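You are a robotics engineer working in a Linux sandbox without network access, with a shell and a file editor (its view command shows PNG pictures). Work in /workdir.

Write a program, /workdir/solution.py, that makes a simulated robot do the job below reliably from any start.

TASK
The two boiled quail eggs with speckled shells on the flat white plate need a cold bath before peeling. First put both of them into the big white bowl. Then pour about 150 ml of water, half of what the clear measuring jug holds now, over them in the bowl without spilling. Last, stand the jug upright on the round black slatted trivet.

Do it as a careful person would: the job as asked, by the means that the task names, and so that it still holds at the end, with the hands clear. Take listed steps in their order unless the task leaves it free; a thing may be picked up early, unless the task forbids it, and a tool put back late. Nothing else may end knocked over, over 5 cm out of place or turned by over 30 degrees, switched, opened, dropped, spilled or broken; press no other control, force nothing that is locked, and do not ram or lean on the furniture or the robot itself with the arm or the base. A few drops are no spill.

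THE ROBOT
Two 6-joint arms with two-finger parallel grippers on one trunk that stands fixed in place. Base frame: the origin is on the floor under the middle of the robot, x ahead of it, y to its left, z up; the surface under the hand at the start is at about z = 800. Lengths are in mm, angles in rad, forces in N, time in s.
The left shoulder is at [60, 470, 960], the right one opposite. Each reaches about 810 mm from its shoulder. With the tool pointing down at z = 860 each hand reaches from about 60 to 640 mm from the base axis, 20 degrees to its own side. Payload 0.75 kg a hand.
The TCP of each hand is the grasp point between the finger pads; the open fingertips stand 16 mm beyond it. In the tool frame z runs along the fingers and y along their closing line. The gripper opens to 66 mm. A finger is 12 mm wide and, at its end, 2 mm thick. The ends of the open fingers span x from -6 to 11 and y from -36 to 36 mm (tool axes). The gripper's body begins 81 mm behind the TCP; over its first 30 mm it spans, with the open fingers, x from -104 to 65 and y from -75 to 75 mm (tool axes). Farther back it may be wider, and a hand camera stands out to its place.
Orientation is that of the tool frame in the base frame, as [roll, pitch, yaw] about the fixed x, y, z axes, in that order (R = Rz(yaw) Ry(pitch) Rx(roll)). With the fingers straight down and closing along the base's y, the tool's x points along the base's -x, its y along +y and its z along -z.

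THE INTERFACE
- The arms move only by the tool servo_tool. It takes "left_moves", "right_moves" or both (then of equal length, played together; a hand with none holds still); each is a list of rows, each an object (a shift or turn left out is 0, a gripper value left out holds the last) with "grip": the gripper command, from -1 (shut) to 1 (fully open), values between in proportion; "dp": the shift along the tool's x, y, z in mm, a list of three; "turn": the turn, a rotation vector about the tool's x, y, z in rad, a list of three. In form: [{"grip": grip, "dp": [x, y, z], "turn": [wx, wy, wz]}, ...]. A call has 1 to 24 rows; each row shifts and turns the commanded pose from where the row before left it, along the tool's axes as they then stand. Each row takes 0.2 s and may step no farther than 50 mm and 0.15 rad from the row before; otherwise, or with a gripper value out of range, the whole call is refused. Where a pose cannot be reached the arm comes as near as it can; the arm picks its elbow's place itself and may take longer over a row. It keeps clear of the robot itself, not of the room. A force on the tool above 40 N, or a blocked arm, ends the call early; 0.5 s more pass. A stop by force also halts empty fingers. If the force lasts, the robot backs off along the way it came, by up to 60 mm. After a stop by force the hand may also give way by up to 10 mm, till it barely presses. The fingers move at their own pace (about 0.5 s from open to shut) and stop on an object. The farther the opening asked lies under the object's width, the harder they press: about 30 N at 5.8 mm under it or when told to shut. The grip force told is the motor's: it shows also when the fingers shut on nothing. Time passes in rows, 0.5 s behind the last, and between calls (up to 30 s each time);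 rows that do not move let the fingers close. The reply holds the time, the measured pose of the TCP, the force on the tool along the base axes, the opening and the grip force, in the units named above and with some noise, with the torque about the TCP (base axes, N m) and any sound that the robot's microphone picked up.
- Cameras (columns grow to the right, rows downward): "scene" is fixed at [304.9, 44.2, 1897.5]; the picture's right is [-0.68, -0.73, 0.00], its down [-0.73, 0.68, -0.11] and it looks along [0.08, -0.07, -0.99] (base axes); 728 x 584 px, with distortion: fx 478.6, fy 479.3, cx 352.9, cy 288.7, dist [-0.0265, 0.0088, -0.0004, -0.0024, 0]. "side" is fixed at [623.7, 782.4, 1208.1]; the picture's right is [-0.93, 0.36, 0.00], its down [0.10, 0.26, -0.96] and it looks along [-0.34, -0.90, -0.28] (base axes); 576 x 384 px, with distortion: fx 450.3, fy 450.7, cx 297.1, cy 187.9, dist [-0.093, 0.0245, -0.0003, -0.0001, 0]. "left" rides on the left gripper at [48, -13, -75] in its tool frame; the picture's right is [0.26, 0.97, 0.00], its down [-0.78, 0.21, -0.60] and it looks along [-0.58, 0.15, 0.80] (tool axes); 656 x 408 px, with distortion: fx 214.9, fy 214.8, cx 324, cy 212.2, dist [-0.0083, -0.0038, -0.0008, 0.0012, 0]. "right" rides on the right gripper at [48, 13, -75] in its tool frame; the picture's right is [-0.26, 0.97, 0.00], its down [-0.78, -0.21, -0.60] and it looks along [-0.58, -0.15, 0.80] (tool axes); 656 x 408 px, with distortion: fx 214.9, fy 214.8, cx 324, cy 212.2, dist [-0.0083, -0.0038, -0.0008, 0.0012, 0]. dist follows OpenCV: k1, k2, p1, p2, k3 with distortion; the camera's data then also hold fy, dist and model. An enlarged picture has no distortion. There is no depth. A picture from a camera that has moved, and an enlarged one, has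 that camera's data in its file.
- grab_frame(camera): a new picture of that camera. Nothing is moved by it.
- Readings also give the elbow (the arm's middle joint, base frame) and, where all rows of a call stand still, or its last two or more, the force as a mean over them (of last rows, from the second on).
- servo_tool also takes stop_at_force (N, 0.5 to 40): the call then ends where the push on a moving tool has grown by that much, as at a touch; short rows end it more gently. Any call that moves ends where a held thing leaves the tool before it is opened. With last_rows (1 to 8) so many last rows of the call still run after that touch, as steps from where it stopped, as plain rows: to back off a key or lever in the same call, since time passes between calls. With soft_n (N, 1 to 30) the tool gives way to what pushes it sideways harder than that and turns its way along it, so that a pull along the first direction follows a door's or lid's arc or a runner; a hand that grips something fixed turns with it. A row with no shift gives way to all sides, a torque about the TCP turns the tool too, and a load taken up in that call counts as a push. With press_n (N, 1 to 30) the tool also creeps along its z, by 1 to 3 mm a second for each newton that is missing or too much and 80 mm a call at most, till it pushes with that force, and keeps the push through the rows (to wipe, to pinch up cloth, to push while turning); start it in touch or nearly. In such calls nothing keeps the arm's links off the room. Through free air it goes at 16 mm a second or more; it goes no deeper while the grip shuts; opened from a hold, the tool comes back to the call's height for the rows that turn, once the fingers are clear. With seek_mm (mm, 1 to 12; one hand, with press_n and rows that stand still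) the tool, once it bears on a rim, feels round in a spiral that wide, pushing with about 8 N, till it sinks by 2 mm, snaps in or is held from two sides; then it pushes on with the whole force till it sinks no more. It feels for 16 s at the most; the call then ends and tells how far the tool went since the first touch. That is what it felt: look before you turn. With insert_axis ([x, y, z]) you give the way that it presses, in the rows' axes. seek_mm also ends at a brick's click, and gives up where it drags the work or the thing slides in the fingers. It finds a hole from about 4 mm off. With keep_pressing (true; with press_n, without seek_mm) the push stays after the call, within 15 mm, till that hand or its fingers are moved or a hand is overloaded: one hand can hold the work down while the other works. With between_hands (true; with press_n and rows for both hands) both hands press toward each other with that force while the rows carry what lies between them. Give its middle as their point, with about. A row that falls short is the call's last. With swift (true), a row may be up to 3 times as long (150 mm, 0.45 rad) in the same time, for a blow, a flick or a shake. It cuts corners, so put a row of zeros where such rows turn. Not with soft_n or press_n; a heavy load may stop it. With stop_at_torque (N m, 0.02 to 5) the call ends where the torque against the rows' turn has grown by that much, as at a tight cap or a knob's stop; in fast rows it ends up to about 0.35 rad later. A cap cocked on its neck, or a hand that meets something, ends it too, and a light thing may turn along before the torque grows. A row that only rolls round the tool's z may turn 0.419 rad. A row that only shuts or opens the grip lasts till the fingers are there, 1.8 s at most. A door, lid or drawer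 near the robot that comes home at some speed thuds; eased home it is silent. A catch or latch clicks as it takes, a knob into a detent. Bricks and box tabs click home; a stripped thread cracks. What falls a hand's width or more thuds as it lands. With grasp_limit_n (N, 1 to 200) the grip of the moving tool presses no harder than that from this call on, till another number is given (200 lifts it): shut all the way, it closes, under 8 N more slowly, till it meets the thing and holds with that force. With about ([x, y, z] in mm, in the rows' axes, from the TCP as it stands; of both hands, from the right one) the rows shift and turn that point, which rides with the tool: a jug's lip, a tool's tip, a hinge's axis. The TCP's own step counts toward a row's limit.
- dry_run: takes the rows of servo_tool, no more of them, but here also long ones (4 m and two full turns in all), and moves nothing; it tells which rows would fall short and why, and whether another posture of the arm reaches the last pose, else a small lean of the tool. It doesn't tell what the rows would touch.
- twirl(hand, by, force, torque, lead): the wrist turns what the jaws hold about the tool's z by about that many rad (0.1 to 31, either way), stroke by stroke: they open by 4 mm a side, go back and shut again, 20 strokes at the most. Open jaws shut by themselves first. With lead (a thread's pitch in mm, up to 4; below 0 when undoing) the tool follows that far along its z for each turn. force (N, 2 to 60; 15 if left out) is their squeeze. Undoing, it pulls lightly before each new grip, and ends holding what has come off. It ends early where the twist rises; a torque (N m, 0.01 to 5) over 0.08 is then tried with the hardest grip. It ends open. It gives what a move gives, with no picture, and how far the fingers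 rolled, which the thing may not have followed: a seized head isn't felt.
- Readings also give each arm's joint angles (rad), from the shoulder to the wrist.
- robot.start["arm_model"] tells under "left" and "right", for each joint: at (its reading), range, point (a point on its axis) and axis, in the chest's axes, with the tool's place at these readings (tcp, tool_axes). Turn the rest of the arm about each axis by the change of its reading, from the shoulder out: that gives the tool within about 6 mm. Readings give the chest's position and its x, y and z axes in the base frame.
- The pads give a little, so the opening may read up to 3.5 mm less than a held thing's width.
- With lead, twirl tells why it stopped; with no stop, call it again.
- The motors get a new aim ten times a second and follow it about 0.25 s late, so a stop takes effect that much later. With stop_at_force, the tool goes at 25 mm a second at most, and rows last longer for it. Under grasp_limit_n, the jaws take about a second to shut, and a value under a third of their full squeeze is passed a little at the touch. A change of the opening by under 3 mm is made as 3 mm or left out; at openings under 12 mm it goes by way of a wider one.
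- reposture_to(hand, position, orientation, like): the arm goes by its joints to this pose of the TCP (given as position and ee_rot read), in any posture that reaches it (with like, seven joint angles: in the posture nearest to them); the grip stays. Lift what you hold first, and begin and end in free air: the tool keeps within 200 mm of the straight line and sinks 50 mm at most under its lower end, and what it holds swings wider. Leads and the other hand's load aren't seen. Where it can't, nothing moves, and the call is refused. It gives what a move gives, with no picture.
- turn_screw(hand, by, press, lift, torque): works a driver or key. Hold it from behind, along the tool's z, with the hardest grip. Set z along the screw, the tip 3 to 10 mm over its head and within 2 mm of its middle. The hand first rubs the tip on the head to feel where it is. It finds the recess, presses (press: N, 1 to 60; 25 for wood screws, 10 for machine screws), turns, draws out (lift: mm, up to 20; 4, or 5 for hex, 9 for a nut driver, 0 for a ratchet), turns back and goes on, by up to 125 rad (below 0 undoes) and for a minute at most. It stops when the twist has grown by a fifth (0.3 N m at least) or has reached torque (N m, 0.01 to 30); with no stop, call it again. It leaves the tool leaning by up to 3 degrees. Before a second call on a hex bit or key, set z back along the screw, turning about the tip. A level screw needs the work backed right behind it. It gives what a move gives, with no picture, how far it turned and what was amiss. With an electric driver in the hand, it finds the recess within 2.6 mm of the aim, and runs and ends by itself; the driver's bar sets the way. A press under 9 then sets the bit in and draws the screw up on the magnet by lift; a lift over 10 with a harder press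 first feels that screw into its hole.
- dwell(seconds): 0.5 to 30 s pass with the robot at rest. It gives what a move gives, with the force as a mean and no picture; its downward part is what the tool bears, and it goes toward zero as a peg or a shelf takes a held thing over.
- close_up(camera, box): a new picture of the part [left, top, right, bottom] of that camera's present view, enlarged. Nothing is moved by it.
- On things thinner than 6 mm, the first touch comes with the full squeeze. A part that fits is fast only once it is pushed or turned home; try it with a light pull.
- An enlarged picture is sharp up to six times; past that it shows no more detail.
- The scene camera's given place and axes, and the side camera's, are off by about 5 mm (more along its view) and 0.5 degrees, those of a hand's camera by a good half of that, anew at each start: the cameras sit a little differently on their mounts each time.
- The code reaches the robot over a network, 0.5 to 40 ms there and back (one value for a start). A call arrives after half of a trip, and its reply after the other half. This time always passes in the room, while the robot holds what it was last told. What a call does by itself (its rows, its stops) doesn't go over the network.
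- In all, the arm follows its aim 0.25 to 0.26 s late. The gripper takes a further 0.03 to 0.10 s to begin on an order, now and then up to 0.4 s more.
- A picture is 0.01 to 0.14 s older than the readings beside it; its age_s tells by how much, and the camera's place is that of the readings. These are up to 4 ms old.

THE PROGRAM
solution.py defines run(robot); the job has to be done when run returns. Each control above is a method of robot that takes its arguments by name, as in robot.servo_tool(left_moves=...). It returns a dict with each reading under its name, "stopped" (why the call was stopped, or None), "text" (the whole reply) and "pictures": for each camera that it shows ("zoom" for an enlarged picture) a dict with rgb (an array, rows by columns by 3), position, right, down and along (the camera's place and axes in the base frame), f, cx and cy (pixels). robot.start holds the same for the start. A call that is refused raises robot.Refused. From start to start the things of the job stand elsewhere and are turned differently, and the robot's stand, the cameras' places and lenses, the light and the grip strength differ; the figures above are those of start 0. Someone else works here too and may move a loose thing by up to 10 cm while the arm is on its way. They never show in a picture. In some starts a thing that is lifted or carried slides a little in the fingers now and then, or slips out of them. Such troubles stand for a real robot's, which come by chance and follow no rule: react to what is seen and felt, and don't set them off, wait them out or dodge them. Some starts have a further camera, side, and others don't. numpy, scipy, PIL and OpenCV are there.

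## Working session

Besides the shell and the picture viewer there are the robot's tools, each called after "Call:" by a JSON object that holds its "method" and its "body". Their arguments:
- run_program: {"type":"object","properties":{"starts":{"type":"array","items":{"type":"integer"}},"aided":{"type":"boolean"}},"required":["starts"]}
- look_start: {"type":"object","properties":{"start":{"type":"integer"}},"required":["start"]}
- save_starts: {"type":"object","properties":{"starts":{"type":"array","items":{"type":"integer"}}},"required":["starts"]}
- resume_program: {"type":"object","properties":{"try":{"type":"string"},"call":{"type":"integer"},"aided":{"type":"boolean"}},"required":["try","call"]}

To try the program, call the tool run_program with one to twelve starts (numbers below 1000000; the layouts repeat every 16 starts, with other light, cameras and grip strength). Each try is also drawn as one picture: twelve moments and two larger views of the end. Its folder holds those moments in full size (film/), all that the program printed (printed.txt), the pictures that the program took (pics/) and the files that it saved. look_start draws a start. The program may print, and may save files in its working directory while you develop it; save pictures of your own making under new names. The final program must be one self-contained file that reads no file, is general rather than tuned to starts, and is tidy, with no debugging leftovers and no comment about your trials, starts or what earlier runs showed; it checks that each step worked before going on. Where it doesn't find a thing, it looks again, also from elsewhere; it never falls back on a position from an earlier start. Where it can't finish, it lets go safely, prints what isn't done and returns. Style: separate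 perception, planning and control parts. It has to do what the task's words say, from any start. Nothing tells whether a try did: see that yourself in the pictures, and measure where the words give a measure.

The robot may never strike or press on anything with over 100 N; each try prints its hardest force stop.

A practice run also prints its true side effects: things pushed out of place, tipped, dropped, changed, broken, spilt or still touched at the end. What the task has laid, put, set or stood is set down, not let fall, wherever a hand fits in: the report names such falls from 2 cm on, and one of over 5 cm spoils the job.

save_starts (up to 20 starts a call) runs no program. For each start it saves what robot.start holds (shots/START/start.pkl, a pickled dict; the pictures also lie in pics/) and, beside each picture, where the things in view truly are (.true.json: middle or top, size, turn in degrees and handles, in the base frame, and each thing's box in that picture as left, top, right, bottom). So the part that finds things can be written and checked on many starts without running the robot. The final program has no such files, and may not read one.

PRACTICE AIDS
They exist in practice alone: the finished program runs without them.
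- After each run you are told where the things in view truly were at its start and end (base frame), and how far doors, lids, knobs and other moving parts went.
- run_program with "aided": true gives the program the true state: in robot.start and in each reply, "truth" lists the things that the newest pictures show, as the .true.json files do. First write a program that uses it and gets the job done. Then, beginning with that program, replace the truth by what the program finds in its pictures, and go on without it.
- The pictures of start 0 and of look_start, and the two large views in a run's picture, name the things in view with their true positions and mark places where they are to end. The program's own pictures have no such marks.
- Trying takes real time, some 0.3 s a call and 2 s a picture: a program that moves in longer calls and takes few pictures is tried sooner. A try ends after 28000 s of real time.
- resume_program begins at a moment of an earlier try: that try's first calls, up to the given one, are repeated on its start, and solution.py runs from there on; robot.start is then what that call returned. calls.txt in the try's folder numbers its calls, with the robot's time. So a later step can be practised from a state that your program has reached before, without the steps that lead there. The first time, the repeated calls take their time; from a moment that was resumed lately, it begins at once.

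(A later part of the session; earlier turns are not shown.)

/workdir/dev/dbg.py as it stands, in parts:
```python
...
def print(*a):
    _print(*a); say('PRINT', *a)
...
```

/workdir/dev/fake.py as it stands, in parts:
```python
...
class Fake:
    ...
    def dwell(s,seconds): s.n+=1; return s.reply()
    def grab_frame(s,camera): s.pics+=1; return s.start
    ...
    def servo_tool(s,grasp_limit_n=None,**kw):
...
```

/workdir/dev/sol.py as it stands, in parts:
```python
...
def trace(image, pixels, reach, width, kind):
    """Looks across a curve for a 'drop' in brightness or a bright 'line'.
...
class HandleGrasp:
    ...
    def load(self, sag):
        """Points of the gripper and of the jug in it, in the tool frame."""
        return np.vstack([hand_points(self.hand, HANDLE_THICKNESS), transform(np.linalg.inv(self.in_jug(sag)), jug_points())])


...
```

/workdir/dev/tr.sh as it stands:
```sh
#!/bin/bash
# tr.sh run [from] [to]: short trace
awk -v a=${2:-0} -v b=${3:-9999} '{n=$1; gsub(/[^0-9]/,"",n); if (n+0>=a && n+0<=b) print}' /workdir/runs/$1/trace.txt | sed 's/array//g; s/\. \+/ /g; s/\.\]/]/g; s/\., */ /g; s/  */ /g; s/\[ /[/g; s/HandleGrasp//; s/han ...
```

View /workdir/dev/m.png

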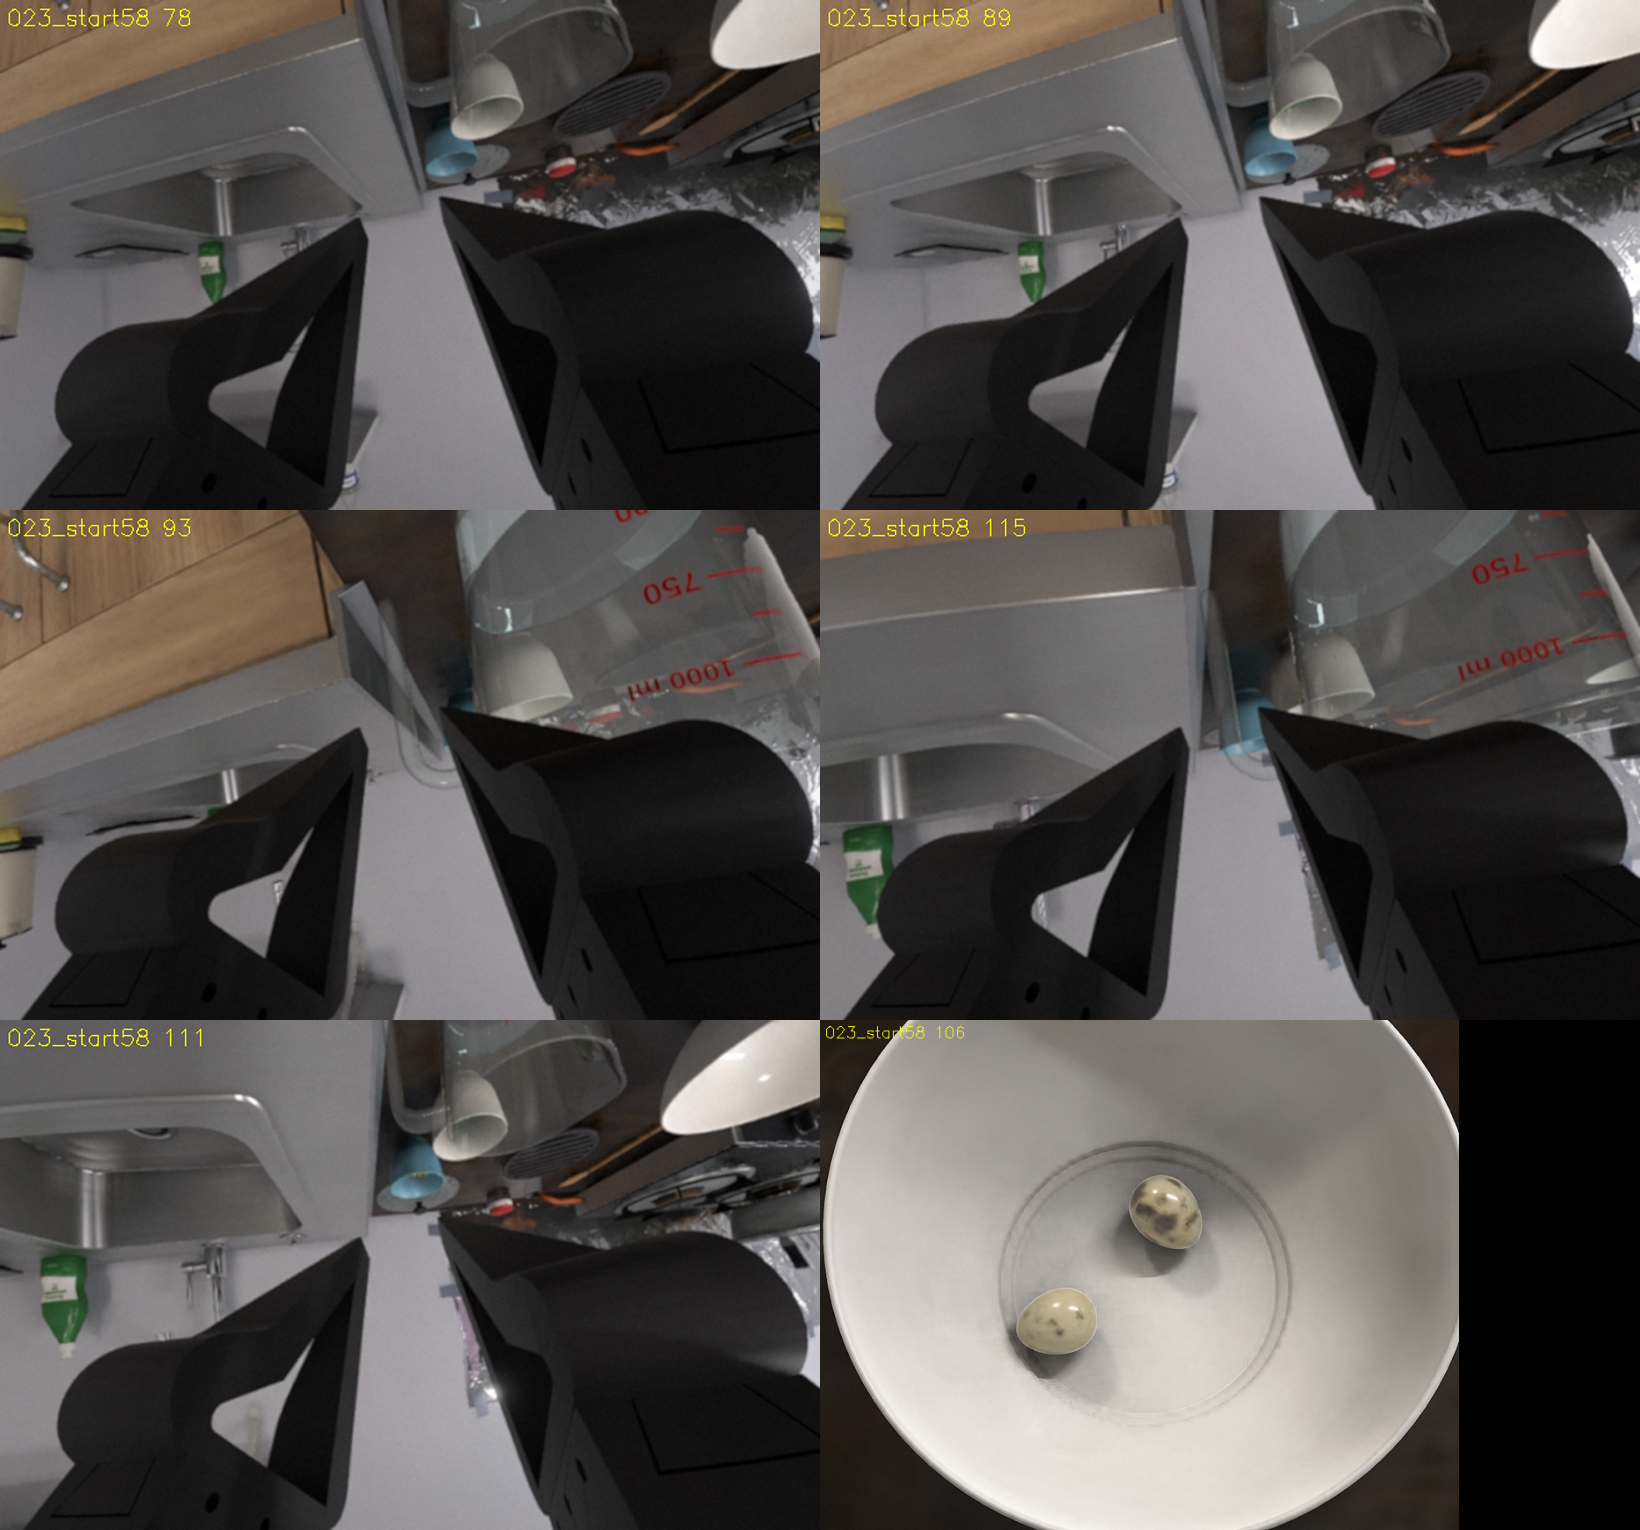

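```bash
cd /workdir/dev; cat > gs.py <<'E'
import pickle,sys,glob,re,numpy as np
np.set_printoptions(precision=1,suppress=True,linewidth=220)
def jug(r):
    t=[x for x in r.get('truth',[]) if 'jug' in x['name']]
    return t[0] if t else None
for d in sorted(sum((glob.glob(f'/workdir/runs/{p}*') for p in sys.argv[1:]),[])):
    try: L=[x for x in pickle.load(open(d+'/log.pkl','rb')) if not x[0].startswith('mark')]
    except Exception: continue
    plans=[(int(re.match(r'\[(\d+)',l).group(1)),re.search(r"side=(.*?), pitch=(.*?), skew=(.*?), flip=(\w+)",l)) for l in open(d+'/trace.txt') if 'PLAN' in l and 'NONE' not in l]
    for i,(n,kw,r) in enumerate(L):
        if kw.get('grasp_limit_n')==200:
            h='left' if 'left_moves' in kw else 'right'
            p=[m for k,m in plans if k<i][-1]
            a,b=jug(L[i-4][2]),jug(L[i+1][2])
            mv=(np.array(b['centre'])-a['centre'])[:2] if a and b else None
            loc=None
            if mv is not None:
                y=np.radians(a['yaw']); loc=np.array([mv@[np.cos(y),np.sin(y)],mv@[-np.sin(y),np.cos(y)]])
            nxt=[x[2] for x in L[i+2:i+8] if h+'_grip_width' in x[2]]
            print(d.split('/')[-1],i,h[0],p.groups(),'g',L[i+1][2][h+'_gripper_force'],'w',L[i+1][2][h+'_grip_width'],'moved',loc,'dyaw',b['yaw']-a['yaw'] if a and b else None,'then',[(x[h+'_grip_width'],jug(x) and jug(x)['tilt']) for x in nxt[:3]])
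E
python gs.py 021 022 023
```

```text
021_start1 77 r ('1', '0.96', '0.0', 'False') g 23.1 w 9.9 moved [-0.9 -1.8] dyaw -1.0 then [(10.5, 0), (10.8, 3), (10.8, 5)]
021_start1 120 l ('1', '0.96', '0.0', 'True') g 23.1 w 9.0 moved [ 2. -2.] dyaw 1.0 then [(9.3, 7), (9.6, 7), (9.6, 4)]
021_start3 79 r ('1', '0.87', '0.0', 'False') g 20.4 w 9.9 moved [-0.8 -6.4] dyaw -4.0 then [(11.5, 5), (11.5, 6), (11.5, 7)]
021_start4 76 r ('-1', '0.87', '0.0', 'False') g 33.4 w 9.7 moved [0.1 3.2] dyaw 1.0 then [(9.9, 1), (9.9, 2), (9.7, 4)]
021_start5 79 r ('-1', '0.87', '0.0', 'False') g 28.4 w 9.9 moved [ 3.1 -0.3] dyaw 1.0 then [(9.6, 3), (9.6, 1), (9.9, 1)]
021_start5 126 l ('-1', '0.96', '-0.12', 'False') g 28.1 w 9.6 moved [3.9 3.1] dyaw -1.0 then [(9.6, 2), (9.6, 6), (9.6, 8)]
021_start7 76 r ('1', '0.87', '0.0', 'False') g 33.4 w 9.7 moved [ 1.8 -1.3] dyaw 0.0 then [(9.7, 2), (9.7, 4), (9.7, 4)]
022_start32 83 r ('1', '0.87', '0.0', 'True') g 20.8 w 9.6 moved [ 2. -0.] dyaw 0.0 then [(10.0, 4), (10.0, 3), (10.0, 2)]
022_start34 165 r ('1', '0.87', '0.0', 'True') g 33.2 w 10.0 moved [-3.9 -5.1] dyaw -3.0 then [(9.6, 2), (9.6, 2), (9.6, 2)]
022_start35 81 r ('1', '0.87', '0.0', 'False') g 32.9 w 9.7 moved [-0.8 -4.9] dyaw -4.0 then [(9.7, 2), (9.7, 2), (9.7, 1)]
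022_start37 82 r ('-1', '1.08', '0.12', 'False') g 33.2 w 9.8 moved [-3.1  0.3] dyaw 0.0 then [(9.6, 2), (9.6, 1), (9.8, 2)]
022_start38 158 r ('-1', '0.87', '0.0', 'False') g 26.5 w 9.9 moved [0.6 1.3] dyaw 1.0 then [(9.5, 1), (9.5, 1), (9.9, 8)]
022_start41 82 r ('1', '0.96', '0.0', 'True') g 32.4 w 9.8 moved [ 0.2 -8.1] dyaw 0.0 then [(9.6, 3), (9.8, 5), (9.0, 3)]
022_start43 81 r ('1', '0.87', '0.0', 'False') g 33.1 w 9.6 moved [ 0.8 -1.2] dyaw -2.0 then [(9.4, 6), (9.4, 5), (9.4, 3)]
022_start44 91 r ('1', '0.96', '0.0', 'True') g 31.1 w 9.5 moved [ 2.5 -3.3] dyaw 1.0 then [(9.5, 5), (9.7, 5), (9.7, 5)]
022_start45 79 r ('1', '0.96', '0.0', 'False') g 32.7 w 9.7 moved [1.  0.2] dyaw 0.0 then [(9.5, 5), (9.5, 3), (9.6, 1)]
022_start45 124 l ('-1', '0.87', '0.12', 'False') g 33.0 w 9.8 moved [0. 0.] dyaw 1.0 then [(9.6, 3), (10.0, 2), (9.8, 1)]
022_start46 79 r ('-1', '0.96', '0.0', 'False') g 33.0 w 9.8 moved [-0.7  0.7] dyaw 1.0 then [(9.8, 1), (9.8, 1), (9.8, 3)]
023_start48 82 r ('1', '0.87', '0.0', 'True') g 25.0 w 9.6 moved [-2. -4.] dyaw -1.0 then [(10.2, 4), (10.2, 3), (10.2, 1)]
023_start49 80 r ('1', '0.96', '0.0', 'False') g 32.8 w 9.9 moved [-1.5 -4.9] dyaw -1.0 then [(9.6, 2), (9.6, 2), (9.9, 5)]
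023_start49 123 r ('1', '0.96', '0.0', 'False') g 33.1 w 9.6 moved [-3.8 -5.1] dyaw 0.0 then [(9.6, 2), (9.6, 1), (9.6, 2)]
023_start49 184 l ('-1', '0.87', '0.12', 'False') g 33.5 w 9.3 moved [2. 0.] dyaw 0.0 then [(9.0, 7), (9.0, 5), (8.7, 4)]
023_start50 83 r ('1', '0.87', '0.0', 'True') g 25.9 w 9.9 moved [-1.7 -5.6] dyaw -2.0 then [(9.5, 2), (9.5, 2), (10.3, 3)]
023_start51 81 r ('1', '0.87', '0.0', 'False') g 22.0 w 10.1 moved [-0.8 -4.9] dyaw -4.0 then [(10.1, 4), (10.1, 5), (10.1, 6)]
023_start52 80 r ('-1', '0.87', '0.0', 'False') g 20.2 w 10.1 moved [-1.5  1.7] dyaw 1.0 then [(11.2, 3), (11.4, 4), (11.4, 7)]
023_start53 82 r ('-1', '0.87', '0.0', 'False') g 33.0 w 9.7 moved [-1.6  2.7] dyaw 2.0 then [(9.5, 1), (9.5, 3), (9.5, 3)]
023_start53 172 l ('-1', '1.08', '-0.12', 'False') g 33.0 w 9.7 moved [1.9 3.7] dyaw 1.0 then [(9.5, 3), (9.5, 2), (9.5, 3)]
023_start54 83 r ('-1', '0.87', '0.0', 'False') g 29.7 w 9.8 moved [-0.3  0.9] dyaw 1.0 then [(9.6, 2), (9.6, 2), (9.8, 7)]
023_start55 80 r ('1', '0.87', '0.0', 'False') g 33.1 w 9.6 moved [ 0.8 -1.2] dyaw 0.0 then [(9.6, 2), (9.6, 5), (9.6, 4)]
023_start56 139 r ('1', '0.87', '0.0', 'False') g 32.9 w 9.0 moved [ 1.3 -0.6] dyaw -1.0 then [(9.0, 1), (9.0, 3), (9.0, 2)]
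023_start57 82 r ('1', '0.96', '0.0', 'True') g 29.2 w 8.5 moved [  7.4 -14.2] dyaw 4.0 then [(8.7, 2), (9.0, 2), (9.0, 2)]
023_start58 97 r ('-1', '0.87', '0.0', 'False') g 20.9 w 8.6 moved [-7.1  2.9] dyaw 2.0 then [(9.6, 16), (0.0, 0), (0.0, 0)]
023_start58 119 r ('-1', '0.87', '0.0', 'False') g 21.1 w 9.6 moved [-1.3  2.5] dyaw 2.0 then [(10.6, 5), (0.0, 87), (0.0, 86)]
023_start63 80 r ('-1', '0.96', '0.0', 'False') g 33.2 w 9.7 moved [-3.3  5.8] dyaw 1.0 then [(9.5, 2), (9.5, 0), (9.5, 3)]
```

```bash
cd /workdir/dev; python - <<'E'
import pickle
L=[x for x in pickle.load(open('/workdir/runs/023_start58/log.pkl','rb')) if not x[0].startswith('mark')]
rows=L[122][1]['right_moves']
print(rows[0],len(rows)); print(L[121][1]['right_moves'][0])
open('/workdir/solution.py','w').write(f'''
ROWS={rows!r}
def show(r):
    t=[x for x in r.get('truth',[]) if 'jug' in x['name']]
    print(r.get('time'),r.get('right_position'),r.get('right_ee_rot'),r.get('right_force'),r.get('right_grip_width'),t and (t[0]['centre'],t[0]['yaw'],t[0]['tilt'],t[0].get('handles')),r['stopped'])
def run(robot):
    show(robot.start)
    robot.grab_frame(camera='right'); 
    show(robot.dwell(seconds=1))
    for row in ROWS:
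        r=robot.servo_tool(right_moves=[row]); show(r)
        if r['stopped']: return
    robot.grab_frame(camera='right'); 
    for _ in range(3): show(robot.dwell(seconds=1))
''')
E
```

```text
{'dp': [-11.409563311976967, 1.9266033768421948, -8.978523016983843], 'turn': [0.000925327117763318, -0.0037358720195035293, 0.0008419249219516565]} 7
{'dp': [-4.372120554294838, 0.3991451566945443, -3.9473048290861357], 'turn': [-0.007483507155470704, -0.0004855820414750929, 0.008623300010432128]}
```

Call:
{"method": "resume_program", "body": {"try": "023_start58", "call": 121, "aided": true}}

```text
start 58: the program ran to its end; ended at 203 s after 8 calls; force stops 0; side effects: jug tipped; spilled 287 ml or g; jug was dropped, not set down; something was spilt; picture: runs/024_start58/film.png
truly, at the start (base frame, mm): quail egg middle [363.0, 50.0, 819.0], turned -19.0 degrees; serving bowl middle [370.0, -140.0, 850.0], turned -90.0 degrees; quail egg middle [381.0, 140.0, 819.0], turned 51.0 degrees; measuring jug middle [370.0, -455.0, 872.0], turned -91.0 degrees; trivet middle [694.0, -188.0, 809.0], turned -65.0 degrees; side plate middle [380.0, 100.0, 810.0], turned -90.0 degrees; right burner knob middle [539.0, 232.0, 851.0], turned to 0.0 degrees (shut 0.0, open 160.0); cup of peas middle [530.0, -440.0, 838.0], turned -90.0 degrees
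truly, at the end (base frame, mm): quail egg middle [343.0, -127.0, 821.0], turned 37.0 degrees; serving bowl middle [370.0, -140.0, 850.0], turned -90.0 degrees; quail egg middle [383.0, -178.0, 821.0], turned -83.0 degrees; measuring jug middle [279.0, -496.0, 853.0], turned -158.0 degrees; trivet middle [694.0, -188.0, 809.0], turned -65.0 degrees; cup of peas middle [531.0, -443.0, 838.0], turned -86.0 degrees; cup of sweetcorn middle [655.0, -485.0, 838.0], turned -90.0 degrees
truly, parts that move: right burner knob turns from 0 (shut) to 160 (open) degrees: 0 at the start, 0 to 0 on the way, 0 at the end
196.9 [413.5, -551.0, 927.6] [2.923, 0.834, -3.037] [3.0, 0.6, -16.2] 10.6 ([397.0, -475.0, 897.0], -74.0, 5, [[419.0, -551.0, 911.0]]) None
198.5 [413.7, -551.3, 928.1] [2.927, 0.834, -3.035] [4.1, -0.1, -15.1] 10.6 ([397.0, -475.0, 898.0], -74.0, 5, [[419.0, -551.0, 912.0]]) None
199.2 [414.1, -551.2, 941.9] [2.92, 0.838, -3.043] [2.4, -0.2, -15.4] 10.6 ([398.0, -475.0, 912.0], -74.0, 5, [[420.0, -551.0, 926.0]]) None
199.9 [414.9, -551.2, 956.3] [2.916, 0.841, -3.048] [3.6, 0.7, -15.6] 10.6 ([400.0, -475.0, 927.0], -74.0, 5, [[421.0, -551.0, 941.0]]) None
200.7 [416.9, -552.7, 971.6] [2.911, 0.845, -3.049] [3.8, 0.4, -14.7] 10.6 ([402.0, -476.0, 942.0], -74.0, 5, [[423.0, -552.0, 956.0]]) None
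201.4 [417.4, -553.2, 985.5] [2.913, 0.845, -3.049] [3.8, 0.1, -15.8] 10.6 ([403.0, -476.0, 956.0], -74.0, 5, [[424.0, -553.0, 970.0]]) None
202.2 [417.6, -553.4, 1000.6] [2.897, 0.846, -3.074] [2.6, -0.7, -12.3] 21.4 ([407.0, -492.0, 938.0], -74.0, 29, [[426.0, -557.0, 983.0]]) None
203.5 [419.6, -554.2, 1019.1] [2.887, 0.864, -3.094] [3.3, 0.3, 0.9] 0.0 ([280.0, -496.0, 853.0], -158.0, 89, [[209.0, -517.0, 820.0]]) stopped in row 1 (right hand): the held thing left the tool; the commanded pose is now the measured one
```

```bash
ls /workdir/runs/024_start58/film /workdir/runs/024_start58/pics
```

```text
/workdir/runs/024_start58/film:
00_0s.png
01_23s.png
02_35s.png
03_52s.png
04_67s.png
05_85s.png
06_95s.png
07_124s.png
08_139s.png
09_164s.png
10_182s.png
11_203s.png

/workdir/runs/024_start58/pics:
149_right.json
149_right.png
```

View /workdir/runs/024_start58/film.png

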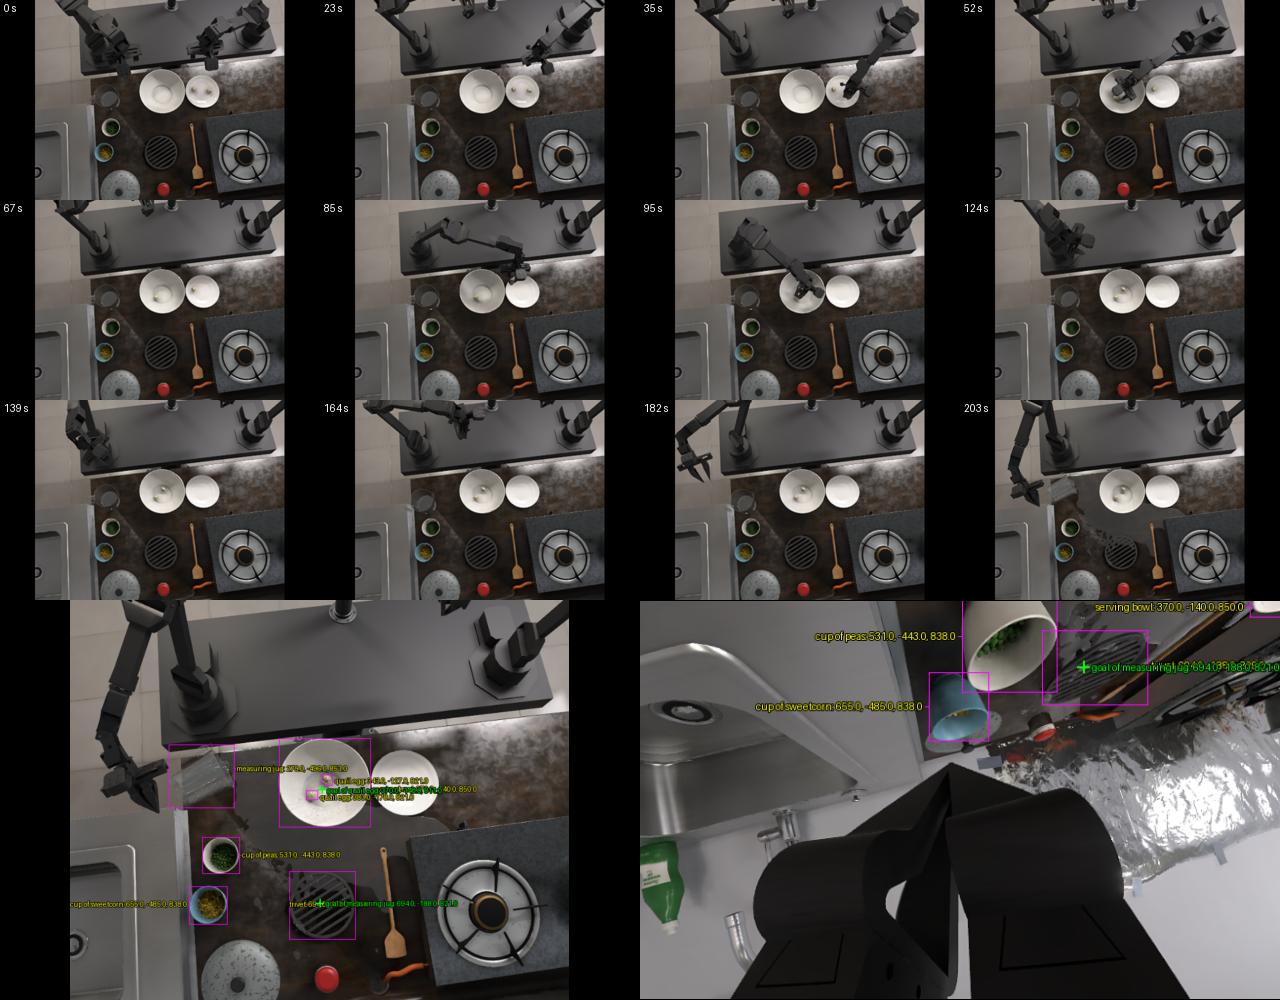

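```bash
cd /workdir/dev; python - <<'E'
import cv2
im=cv2.imread('/workdir/runs/024_start58/pics/149_right.png')
im=cv2.resize(im[0:330,130:560],None,fx=3,fy=3,interpolation=cv2.INTER_CUBIC)
im=(255*(im/255.)**0.7).astype('uint8')
cv2.imwrite('m.png',im)
E
```

```text
(no output)
```

View /workdir/dev/m.png

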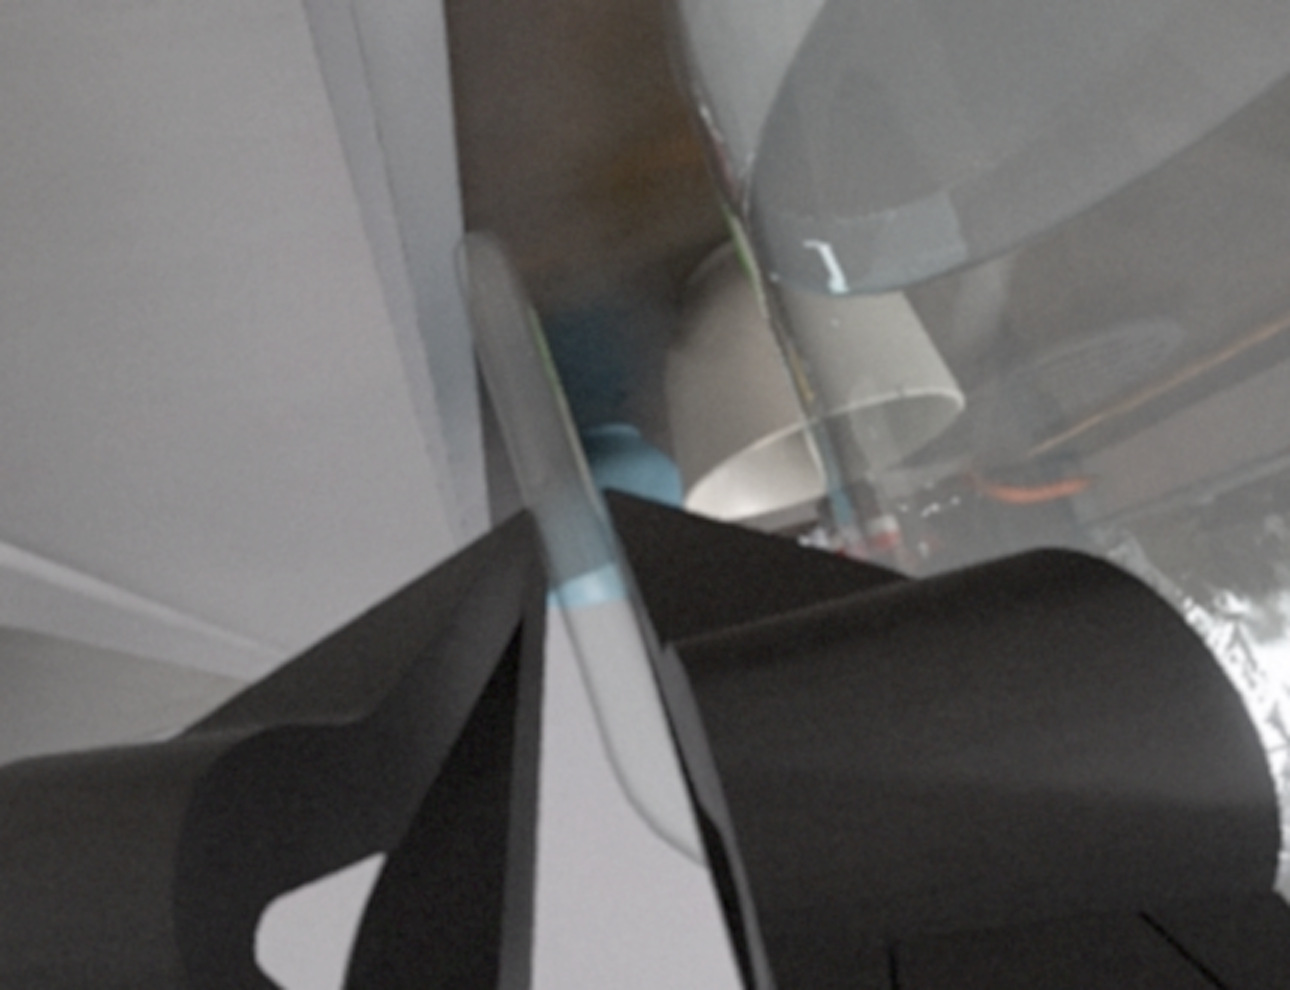

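```bash
cd /workdir/dev; cat > /workdir/solution.py <<'E'
def show(tag,r):
    t=[x for x in r.get('truth',[]) if 'jug' in x['name']]
    print(tag,r.get('time'),r.get('right_position'),r.get('right_grip_width'),r.get('right_gripper_force'),t and (t[0]['centre'],t[0]['yaw'],t[0]['tilt']),r['stopped'])
def run(robot):
    show('',robot.start)
    for f in (21,20,19,18,17,16,15,14,13,12,11,10,9,8):
        r=robot.servo_tool(right_moves=[{'grip':-1.0}],grasp_limit_n=f); show(f,r)
        if r['stopped'] or not 5<r['right_grip_width']<14: return
E
```

```text
(no output)
```

Call:
{"method": "resume_program", "body": {"try": "023_start58", "call": 121, "aided": true}}

```text
start 58: the program ran to its end; ended at 208 s after 13 calls; force stops 0; side effects: jug is still touched; picture: runs/025_start58/film.png
truly, at the start (base frame, mm): quail egg middle [363.0, 50.0, 819.0], turned -19.0 degrees; serving bowl middle [370.0, -140.0, 850.0], turned -90.0 degrees; quail egg middle [381.0, 140.0, 819.0], turned 51.0 degrees; measuring jug middle [370.0, -455.0, 872.0], turned -91.0 degrees; trivet middle [694.0, -188.0, 809.0], turned -65.0 degrees; side plate middle [380.0, 100.0, 810.0], turned -90.0 degrees; right burner knob middle [539.0, 232.0, 851.0], turned to 0.0 degrees (shut 0.0, open 160.0); cup of peas middle [530.0, -440.0, 838.0], turned -90.0 degrees
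truly, at the end (base frame, mm): quail egg middle [343.0, -127.0, 821.0], turned 37.0 degrees; serving bowl middle [370.0, -140.0, 850.0], turned -90.0 degrees; quail egg middle [383.0, -178.0, 821.0], turned -83.0 degrees; measuring jug middle [397.0, -481.0, 886.0], turned -72.0 degrees; trivet middle [694.0, -188.0, 809.0], turned -65.0 degrees; cup of peas middle [530.0, -440.0, 838.0], turned -90.0 degrees; cup of sweetcorn middle [655.0, -485.0, 838.0], turned -90.0 degrees
truly, parts that move: right burner knob turns from 0 (shut) to 160 (open) degrees: 0 at the start, 0 to 0 on the way, 0 at the end
 196.9 [413.5, -551.0, 927.6] 10.6 21.0 ([397.0, -475.0, 897.0], -74.0, 5) None
21 197.7 [413.5, -551.1, 927.8] 10.6 21.1 ([397.0, -475.0, 898.0], -74.0, 5) None
20 198.4 [413.7, -551.3, 928.1] 10.6 21.3 ([397.0, -475.0, 898.0], -74.0, 5) None
19 199.1 [413.8, -551.4, 928.3] 10.6 21.2 ([397.0, -475.0, 898.0], -74.0, 5) None
18 199.8 [414.0, -551.5, 928.5] 10.6 21.0 ([397.0, -475.0, 898.0], -74.0, 5) None
17 200.6 [414.1, -551.6, 928.8] 10.6 21.4 ([398.0, -475.0, 898.0], -74.0, 5) None
16 201.3 [414.3, -551.8, 929.0] 10.6 20.9 ([398.0, -475.0, 899.0], -74.0, 5) None
15 202.6 [414.0, -551.9, 929.0] 12.2 12.7 ([396.0, -477.0, 892.0], -72.0, 9) None
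14 203.3 [414.2, -552.0, 929.3] 12.2 12.8 ([396.0, -478.0, 892.0], -72.0, 9) None
13 204.0 [414.2, -551.9, 929.4] 12.2 13.0 ([396.0, -478.0, 893.0], -72.0, 9) None
12 204.8 [414.3, -552.0, 929.6] 12.2 13.1 ([396.0, -478.0, 893.0], -72.0, 9) None
11 206.0 [415.5, -552.3, 931.3] 13.8 11.4 ([397.0, -480.0, 888.0], -72.0, 14) None
10 206.7 [415.5, -552.4, 931.4] 13.8 11.1 ([397.0, -480.0, 888.0], -72.0, 14) None
9 208.0 [415.1, -551.9, 931.6] 14.4 10.2 ([397.0, -481.0, 886.0], -72.0, 15) None
```

```bash
cd /workdir/dev; cat > /workdir/solution.py <<'E'
import numpy as np
from scipy.spatial.transform import Rotation
def show(tag,r):
    t=[x for x in r.get('truth',[]) if 'jug' in x['name']]
    print(tag,r.get('time'),r.get('right_position'),r.get('right_grip_width'),r.get('right_gripper_force'),t and (t[0]['centre'],t[0]['yaw'],t[0]['tilt']),r['stopped'])
def run(robot):
    show('',robot.start)
    R=Rotation.from_euler('xyz',robot.start['right_ee_rot']).as_matrix()
    for d in 3*[(0,14,0)]+2*[(-14,0,0)]+2*[(14,0,0)]+3*[(0,-14,0)]+4*[(0,0,14),(0,0,-14)]+2*[(0,0,25),(0,0,-25)]+[(0,40,0),(0,-40,0)]:
        r=robot.servo_tool(right_moves=[{'dp':(R.T@d).tolist()}]); show(d,r)
        if r['stopped'] or not 5<r['right_grip_width']<14: return
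E
```

```text
(no output)
```

Call:
{"method": "resume_program", "body": {"try": "023_start58", "call": 121, "aided": true}}

```text
start 58: the program ran to its end; ended at 214 s after 24 calls; force stops 0; side effects: jug is still touched; picture: runs/026_start58/film.png
truly, at the start (base frame, mm): quail egg middle [363.0, 50.0, 819.0], turned -19.0 degrees; serving bowl middle [370.0, -140.0, 850.0], turned -90.0 degrees; quail egg middle [381.0, 140.0, 819.0], turned 51.0 degrees; measuring jug middle [370.0, -455.0, 872.0], turned -91.0 degrees; trivet middle [694.0, -188.0, 809.0], turned -65.0 degrees; side plate middle [380.0, 100.0, 810.0], turned -90.0 degrees; right burner knob middle [539.0, 232.0, 851.0], turned to 0.0 degrees (shut 0.0, open 160.0); cup of peas middle [530.0, -440.0, 838.0], turned -90.0 degrees
truly, at the end (base frame, mm): quail egg middle [343.0, -127.0, 821.0], turned 37.0 degrees; serving bowl middle [370.0, -140.0, 850.0], turned -90.0 degrees; quail egg middle [383.0, -178.0, 821.0], turned -83.0 degrees; measuring jug middle [399.0, -474.0, 905.0], turned -74.0 degrees; trivet middle [694.0, -188.0, 809.0], turned -65.0 degrees; cup of peas middle [530.0, -440.0, 838.0], turned -90.0 degrees; cup of sweetcorn middle [655.0, -485.0, 838.0], turned -90.0 degrees
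truly, parts that move: right burner knob turns from 0 (shut) to 160 (open) degrees: 0 at the start, 0 to 0 on the way, 0 at the end
 196.9 [413.5, -551.0, 927.6] 10.6 21.0 ([397.0, -475.0, 897.0], -74.0, 5) None
(0, 14, 0) 197.7 [416.4, -539.6, 932.6] 10.6 21.1 ([400.0, -463.0, 902.0], -74.0, 6) None
(0, 14, 0) 198.4 [417.0, -525.7, 932.5] 10.6 20.7 ([400.0, -450.0, 902.0], -74.0, 6) None
(0, 14, 0) 199.1 [417.7, -512.8, 933.9] 10.6 21.2 ([401.0, -437.0, 903.0], -74.0, 6) None
(-14, 0, 0) 199.8 [404.6, -510.8, 932.9] 10.6 21.0 ([388.0, -435.0, 902.0], -74.0, 6) None
(-14, 0, 0) 200.6 [391.3, -511.0, 933.7] 10.6 21.4 ([376.0, -435.0, 903.0], -74.0, 6) None
(14, 0, 0) 201.3 [399.6, -510.0, 939.4] 10.6 20.6 ([384.0, -434.0, 907.0], -74.0, 7) None
(14, 0, 0) 202.0 [414.3, -510.0, 938.8] 10.6 21.4 ([398.0, -434.0, 907.0], -74.0, 7) None
(0, -14, 0) 202.8 [415.0, -522.8, 939.8] 10.6 20.8 ([400.0, -447.0, 908.0], -74.0, 6) None
(0, -14, 0) 203.5 [414.1, -538.1, 937.6] 10.6 21.0 ([399.0, -462.0, 906.0], -74.0, 6) None
(0, -14, 0) 204.2 [414.5, -552.2, 938.2] 10.6 21.0 ([399.0, -476.0, 907.0], -74.0, 6) None
(0, 0, 14) 205.0 [413.3, -552.1, 940.4] 10.6 21.0 ([397.0, -476.0, 910.0], -74.0, 5) None
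(0, 0, -14) 205.7 [417.6, -554.0, 943.5] 10.6 20.2 ([402.0, -478.0, 911.0], -74.0, 7) None
(0, 0, 14) 206.4 [413.4, -552.4, 941.2] 10.6 21.1 ([397.0, -476.0, 911.0], -74.0, 5) None
(0, 0, -14) 207.2 [416.1, -553.0, 943.1] 10.6 21.1 ([400.0, -477.0, 911.0], -74.0, 7) None
(0, 0, 14) 207.9 [412.5, -552.3, 941.2] 10.6 21.0 ([397.0, -476.0, 911.0], -74.0, 5) None
(0, 0, -14) 208.6 [417.0, -552.2, 943.2] 10.6 20.8 ([401.0, -476.0, 911.0], -74.0, 7) None
(0, 0, 14) 209.3 [415.0, -551.6, 942.1] 10.6 20.8 ([399.0, -475.0, 912.0], -74.0, 5) None
(0, 0, -14) 210.1 [418.8, -552.2, 943.3] 10.6 21.2 ([403.0, -476.0, 911.0], -74.0, 7) None
(0, 0, 25) 210.8 [415.8, -551.3, 951.4] 10.6 20.7 ([401.0, -475.0, 922.0], -74.0, 5) None
(0, 0, -25) 211.6 [419.0, -552.3, 943.8] 10.6 21.7 ([404.0, -476.0, 911.0], -74.0, 7) None
(0, 0, 25) 212.3 [415.1, -550.9, 951.2] 10.6 20.9 ([400.0, -474.0, 921.0], -74.0, 5) None
(0, 0, -25) 213.0 [418.3, -550.9, 943.7] 10.6 20.8 ([403.0, -475.0, 911.0], -74.0, 7) None
(0, 40, 0) 213.7 [418.3, -514.8, 931.5] 10.6 21.1 ([402.0, -439.0, 900.0], -74.0, 6) None
(0, -40, 0) 214.5 [414.0, -550.0, 937.1] 10.6 20.7 ([399.0, -474.0, 905.0], -74.0, 7) None
```

```bash
cd /workdir/dev; ./tr.sh 022_start42 0 60 | grep -v reach
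```

```text
[8] SURVEY bowl [374 -133 898] plate [384 107 818] trivet [696 -176 818] jug [376 -431 800] 90 eggs [([384 147]), ([366 57])] cups 2
[8] FORCED RELAY [498 200 822]
[8] PICK left [384 147 819] 0.92 0
[12] error left [1.4 21.2 -9.3] [-3.6 0.6 0.2] at [385 171 941]
[12] egg shift [0.7 0.9 0 ] 2
[15] egg shift [-1 2.1 0 ] -2
[21] closed 0.0
[22] PRINT AGAIN the egg is not in the fingers.
[29] SURVEY bowl [374 -133 898] plate [384 107 818] trivet [696 -176 818] jug [376 -431 800] 90 eggs [([398 154]), ([366 57])] cups 2
[29] PICK left [398 154 819] -2.78 0
[32] error left [1.7 -0.6 -4.6] [0.1 -0.5 0 ] at [395 152 945]
[32] egg shift [1.3 -1.5 0 ] 1
[35] egg shift [-3.2 -0.8 0 ] -2
[41] closed 26.4
[44] error left [11.9 9.9 -3.6] [-0.7 0.7 -0 ] at [381 -108 991]
[47] bowl moved False
```

```bash
cd /workdir/dev; cat > xdeep.py <<'E'
import numpy as np
from scipy.spatial.transform import Rotation
DEEP,DOWN=%s,%s
def show(tag,r):
    t=[x for x in r.get('truth',[]) if 'jug' in x['name']]
    print(tag,r.get('time'),r.get('right_position'),r.get('right_force'),r.get('right_grip_width'),r.get('right_gripper_force'),t and (t[0]['centre'],t[0]['yaw'],t[0]['tilt']),r['stopped'])
    return r
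def run(robot):
    show('',robot.start)
    R=Rotation.from_euler('xyz',robot.start['right_ee_rot']).as_matrix()
    show('narrow',robot.servo_tool(right_moves=[{'grip':2*17/66-1}]))
    d=np.array([0,0,DEEP])+R.T@(0,0,-DOWN)
    for i in range(4): show('in',robot.servo_tool(right_moves=[{'dp':(d/4).tolist()}]))
    robot.grab_frame(camera='right')
    show('shut',robot.servo_tool(right_moves=[{'grip':-1.0}],grasp_limit_n=200))
    show('lift',robot.servo_tool(right_moves=8*[{'dp':(R.T@(0,0,7.5)).tolist(),'turn':[-0.007483507155470704, -0.0004855820414750929, 0.008623300010432128]}]))
    robot.grab_frame(camera='right')
    for f in (15,11,9,7,5,3,2):
        r=show(f,robot.servo_tool(right_moves=[{'grip':-1.0}],grasp_limit_n=f))
        if r['stopped'] or not 5<r['right_grip_width']<15: return
E
python -c "open('/workdir/solution.py','w').write(open('xdeep.py').read()%(14,4))"
```

```text
(no output)
```

Call:
{"method": "resume_program", "body": {"try": "023_start58", "call": 118, "aided": true}}

```text
start 58: the program ran to its end; ended at 204 s after 13 calls; force stops 0; side effects: jug is still touched; picture: runs/027_start58/film.png
truly, at the start (base frame, mm): quail egg middle [363.0, 50.0, 819.0], turned -19.0 degrees; serving bowl middle [370.0, -140.0, 850.0], turned -90.0 degrees; quail egg middle [381.0, 140.0, 819.0], turned 51.0 degrees; measuring jug middle [370.0, -455.0, 872.0], turned -91.0 degrees; trivet middle [694.0, -188.0, 809.0], turned -65.0 degrees; side plate middle [380.0, 100.0, 810.0], turned -90.0 degrees; right burner knob middle [539.0, 232.0, 851.0], turned to 0.0 degrees (shut 0.0, open 160.0); cup of peas middle [530.0, -440.0, 838.0], turned -90.0 degrees
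truly, at the end (base frame, mm): quail egg middle [343.0, -127.0, 821.0], turned 37.0 degrees; serving bowl middle [370.0, -140.0, 850.0], turned -90.0 degrees; quail egg middle [383.0, -178.0, 821.0], turned -83.0 degrees; measuring jug middle [392.0, -485.0, 886.0], turned -62.0 degrees; trivet middle [694.0, -188.0, 809.0], turned -65.0 degrees; cup of peas middle [530.0, -440.0, 838.0], turned -90.0 degrees; cup of sweetcorn middle [655.0, -485.0, 838.0], turned -90.0 degrees
truly, parts that move: right burner knob turns from 0 (shut) to 160 (open) degrees: 0 at the start, 0 to 0 on the way, 0 at the end
 192.8 [417.8, -552.5, 896.3] [-10.9, 1.4, 3.8] 27.8 0.0 ([397.0, -477.0, 873.0], -72.0, 0) None
narrow 193.8 [419.4, -552.2, 896.4] [-7.4, 2.5, 5.0] 16.6 0.1 ([397.0, -477.0, 872.0], -72.0, 0) None
in 194.5 [420.8, -551.6, 894.4] [-9.8, 1.4, 6.9] 16.6 0.0 ([397.0, -477.0, 872.0], -72.0, 0) None
in 195.2 [423.6, -551.7, 894.0] [-13.9, 2.5, 12.0] 16.6 0.1 ([398.0, -477.0, 872.0], -71.0, 0) None
in 195.9 [427.6, -551.4, 894.3] [-16.4, 1.6, 17.0] 16.6 0.0 ([402.0, -477.0, 872.0], -71.0, 0) None
in 196.7 [430.7, -551.3, 894.4] [-17.1, 2.9, 20.0] 16.6 0.0 ([405.0, -476.0, 872.0], -71.0, 0) None
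shut 197.7 [431.2, -551.2, 894.2] [-17.6, 2.9, 20.3] 9.9 21.6 ([405.0, -476.0, 872.0], -71.0, 0) None
lift 199.9 [426.0, -550.4, 926.5] [3.2, 1.0, -14.2] 10.6 20.7 ([402.0, -475.0, 903.0], -71.0, 1) None
15 201.2 [426.1, -550.4, 927.3] [5.0, -2.1, -12.7] 13.1 12.9 ([402.0, -478.0, 892.0], -70.0, 9) None
11 201.9 [426.3, -550.5, 927.5] [5.3, -2.6, -12.4] 13.4 11.6 ([399.0, -480.0, 890.0], -68.0, 11) None
9 203.1 [426.6, -551.0, 928.1] [3.2, 0.9, -11.5] 14.4 10.3 ([395.0, -483.0, 889.0], -65.0, 13) None
7 204.4 [426.1, -551.1, 927.9] [2.7, -3.0, -14.0] 15.4 9.2 ([392.0, -485.0, 886.0], -62.0, 15) None
```

```bash
cd /workdir/dev; cat > /workdir/solution.py <<'E'
import numpy as np
from scipy.spatial.transform import Rotation
def show(tag,r):
    t=[x for x in r.get('truth',[]) if 'jug' in x['name']]
    print(tag,r.get('time'),r.get('right_position'),np.degrees(r['right_ee_rot']).round(1),r['right_force'],r.get('right_grip_width'),r.get('right_gripper_force'),t and (t[0]['centre'],t[0]['yaw'],t[0]['tilt'],t[0]['handles']),r['right_joint angles'][3:],r['stopped'])
def run(robot):
    show('',robot.start)
    R=Rotation.from_euler('xyz',robot.start['right_ee_rot']).as_matrix()
    for d in 4*[(-8,15,0)]+3*[(0,0,14)]+12*[(0,0,7)]:
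        r=robot.servo_tool(right_moves=[{'dp':(R.T@d).tolist()}]); show(d,r)
        if r['stopped'] or not 5<r['right_grip_width']<12: return
E
```

```text
(no output)
```

Call:
{"method": "resume_program", "body": {"try": "023_start58", "call": 121, "aided": true}}

```text
start 58: the program ran to its end; ended at 203 s after 8 calls; force stops 0; side effects: jug tipped; jug is still touched; picture: runs/028_start58/film.png
truly, at the start (base frame, mm): quail egg middle [363.0, 50.0, 819.0], turned -19.0 degrees; serving bowl middle [370.0, -140.0, 850.0], turned -90.0 degrees; quail egg middle [381.0, 140.0, 819.0], turned 51.0 degrees; measuring jug middle [370.0, -455.0, 872.0], turned -91.0 degrees; trivet middle [694.0, -188.0, 809.0], turned -65.0 degrees; side plate middle [380.0, 100.0, 810.0], turned -90.0 degrees; right burner knob middle [539.0, 232.0, 851.0], turned to 0.0 degrees (shut 0.0, open 160.0); cup of peas middle [530.0, -440.0, 838.0], turned -90.0 degrees
truly, at the end (base frame, mm): quail egg middle [343.0, -127.0, 821.0], turned 37.0 degrees; serving bowl middle [370.0, -140.0, 850.0], turned -90.0 degrees; quail egg middle [383.0, -178.0, 821.0], turned -83.0 degrees; measuring jug middle [371.0, -426.0, 925.0], turned -74.0 degrees; trivet middle [694.0, -188.0, 809.0], turned -65.0 degrees; cup of peas middle [530.0, -440.0, 838.0], turned -90.0 degrees; cup of sweetcorn middle [655.0, -485.0, 838.0], turned -90.0 degrees
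truly, parts that move: right burner knob turns from 0 (shut) to 160 (open) degrees: 0 at the start, 0 to 0 on the way, 0 at the end
 196.9 [413.5, -551.0, 927.6] [ 167.5   47.8 -174. ] [3.0, 0.6, -16.2] 10.6 21.0 ([397.0, -475.0, 897.0], -74.0, 5, [[419.0, -551.0, 911.0]]) [2.4, 1.278, 0.707, -1.763] None
(-8, 15, 0) 197.7 [408.5, -538.4, 932.1] [ 168.1   48.3 -173.3] [11.5, -9.5, -9.1] 10.6 21.1 ([392.0, -462.0, 901.0], -74.0, 6, [[414.0, -538.0, 916.0]]) [2.435, 1.29, 0.689, -1.758] None
(-8, 15, 0) 198.4 [400.8, -523.3, 932.5] [ 168.4   48.3 -173. ] [10.4, -8.9, -8.1] 10.6 20.7 ([384.0, -447.0, 901.0], -74.0, 6, [[406.0, -523.0, 916.0]]) [2.484, 1.309, 0.66, -1.751] None
(-8, 15, 0) 199.1 [394.1, -509.8, 934.6] [ 168.5   48.4 -173. ] [11.1, -9.3, -9.2] 10.6 21.2 ([378.0, -434.0, 903.0], -74.0, 6, [[400.0, -510.0, 919.0]]) [2.52, 1.316, 0.632, -1.724] None
(-8, 15, 0) 199.8 [386.4, -494.4, 934.3] [ 168.8   48.4 -172.7] [12.6, -9.4, -7.3] 10.6 21.0 ([370.0, -419.0, 903.0], -74.0, 6, [[392.0, -495.0, 919.0]]) [2.564, 1.335, 0.593, -1.709] None
(0, 0, 14) 200.6 [382.6, -493.6, 943.2] [ 168.1   47.9 -173.9] [3.8, -1.5, -14.5] 10.6 21.4 ([368.0, -418.0, 913.0], -74.0, 6, [[389.0, -494.0, 928.0]]) [2.559, 1.257, 0.6, -1.6] None
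(0, 0, 14) 201.3 [382.7, -493.8, 957.4] [ 168.2   47.9 -173.8] [3.2, -1.0, -15.1] 10.6 20.6 ([368.0, -418.0, 927.0], -74.0, 6, [[389.0, -494.0, 942.0]]) [2.532, 1.169, 0.625, -1.496] None
(0, 0, 14) 202.2 [383.0, -493.7, 970.3] [ 168.3   47.9 -173.6] [3.0, 0.1, -15.5] 10.6 21.4 ([369.0, -418.0, 940.0], -74.0, 6, [[390.0, -494.0, 955.0]]) [2.505, 1.096, 0.649, -1.408] None
(0, 0, 7) 203.0 [382.3, -492.8, 977.8] [ 167.4   47.8 -174.6] [4.0, -0.5, -16.8] 16.6 7.0 ([370.0, -424.0, 928.0], -74.0, 20, [[390.0, -495.0, 961.0]]) [2.492, 1.063, 0.667, -1.353] None
```

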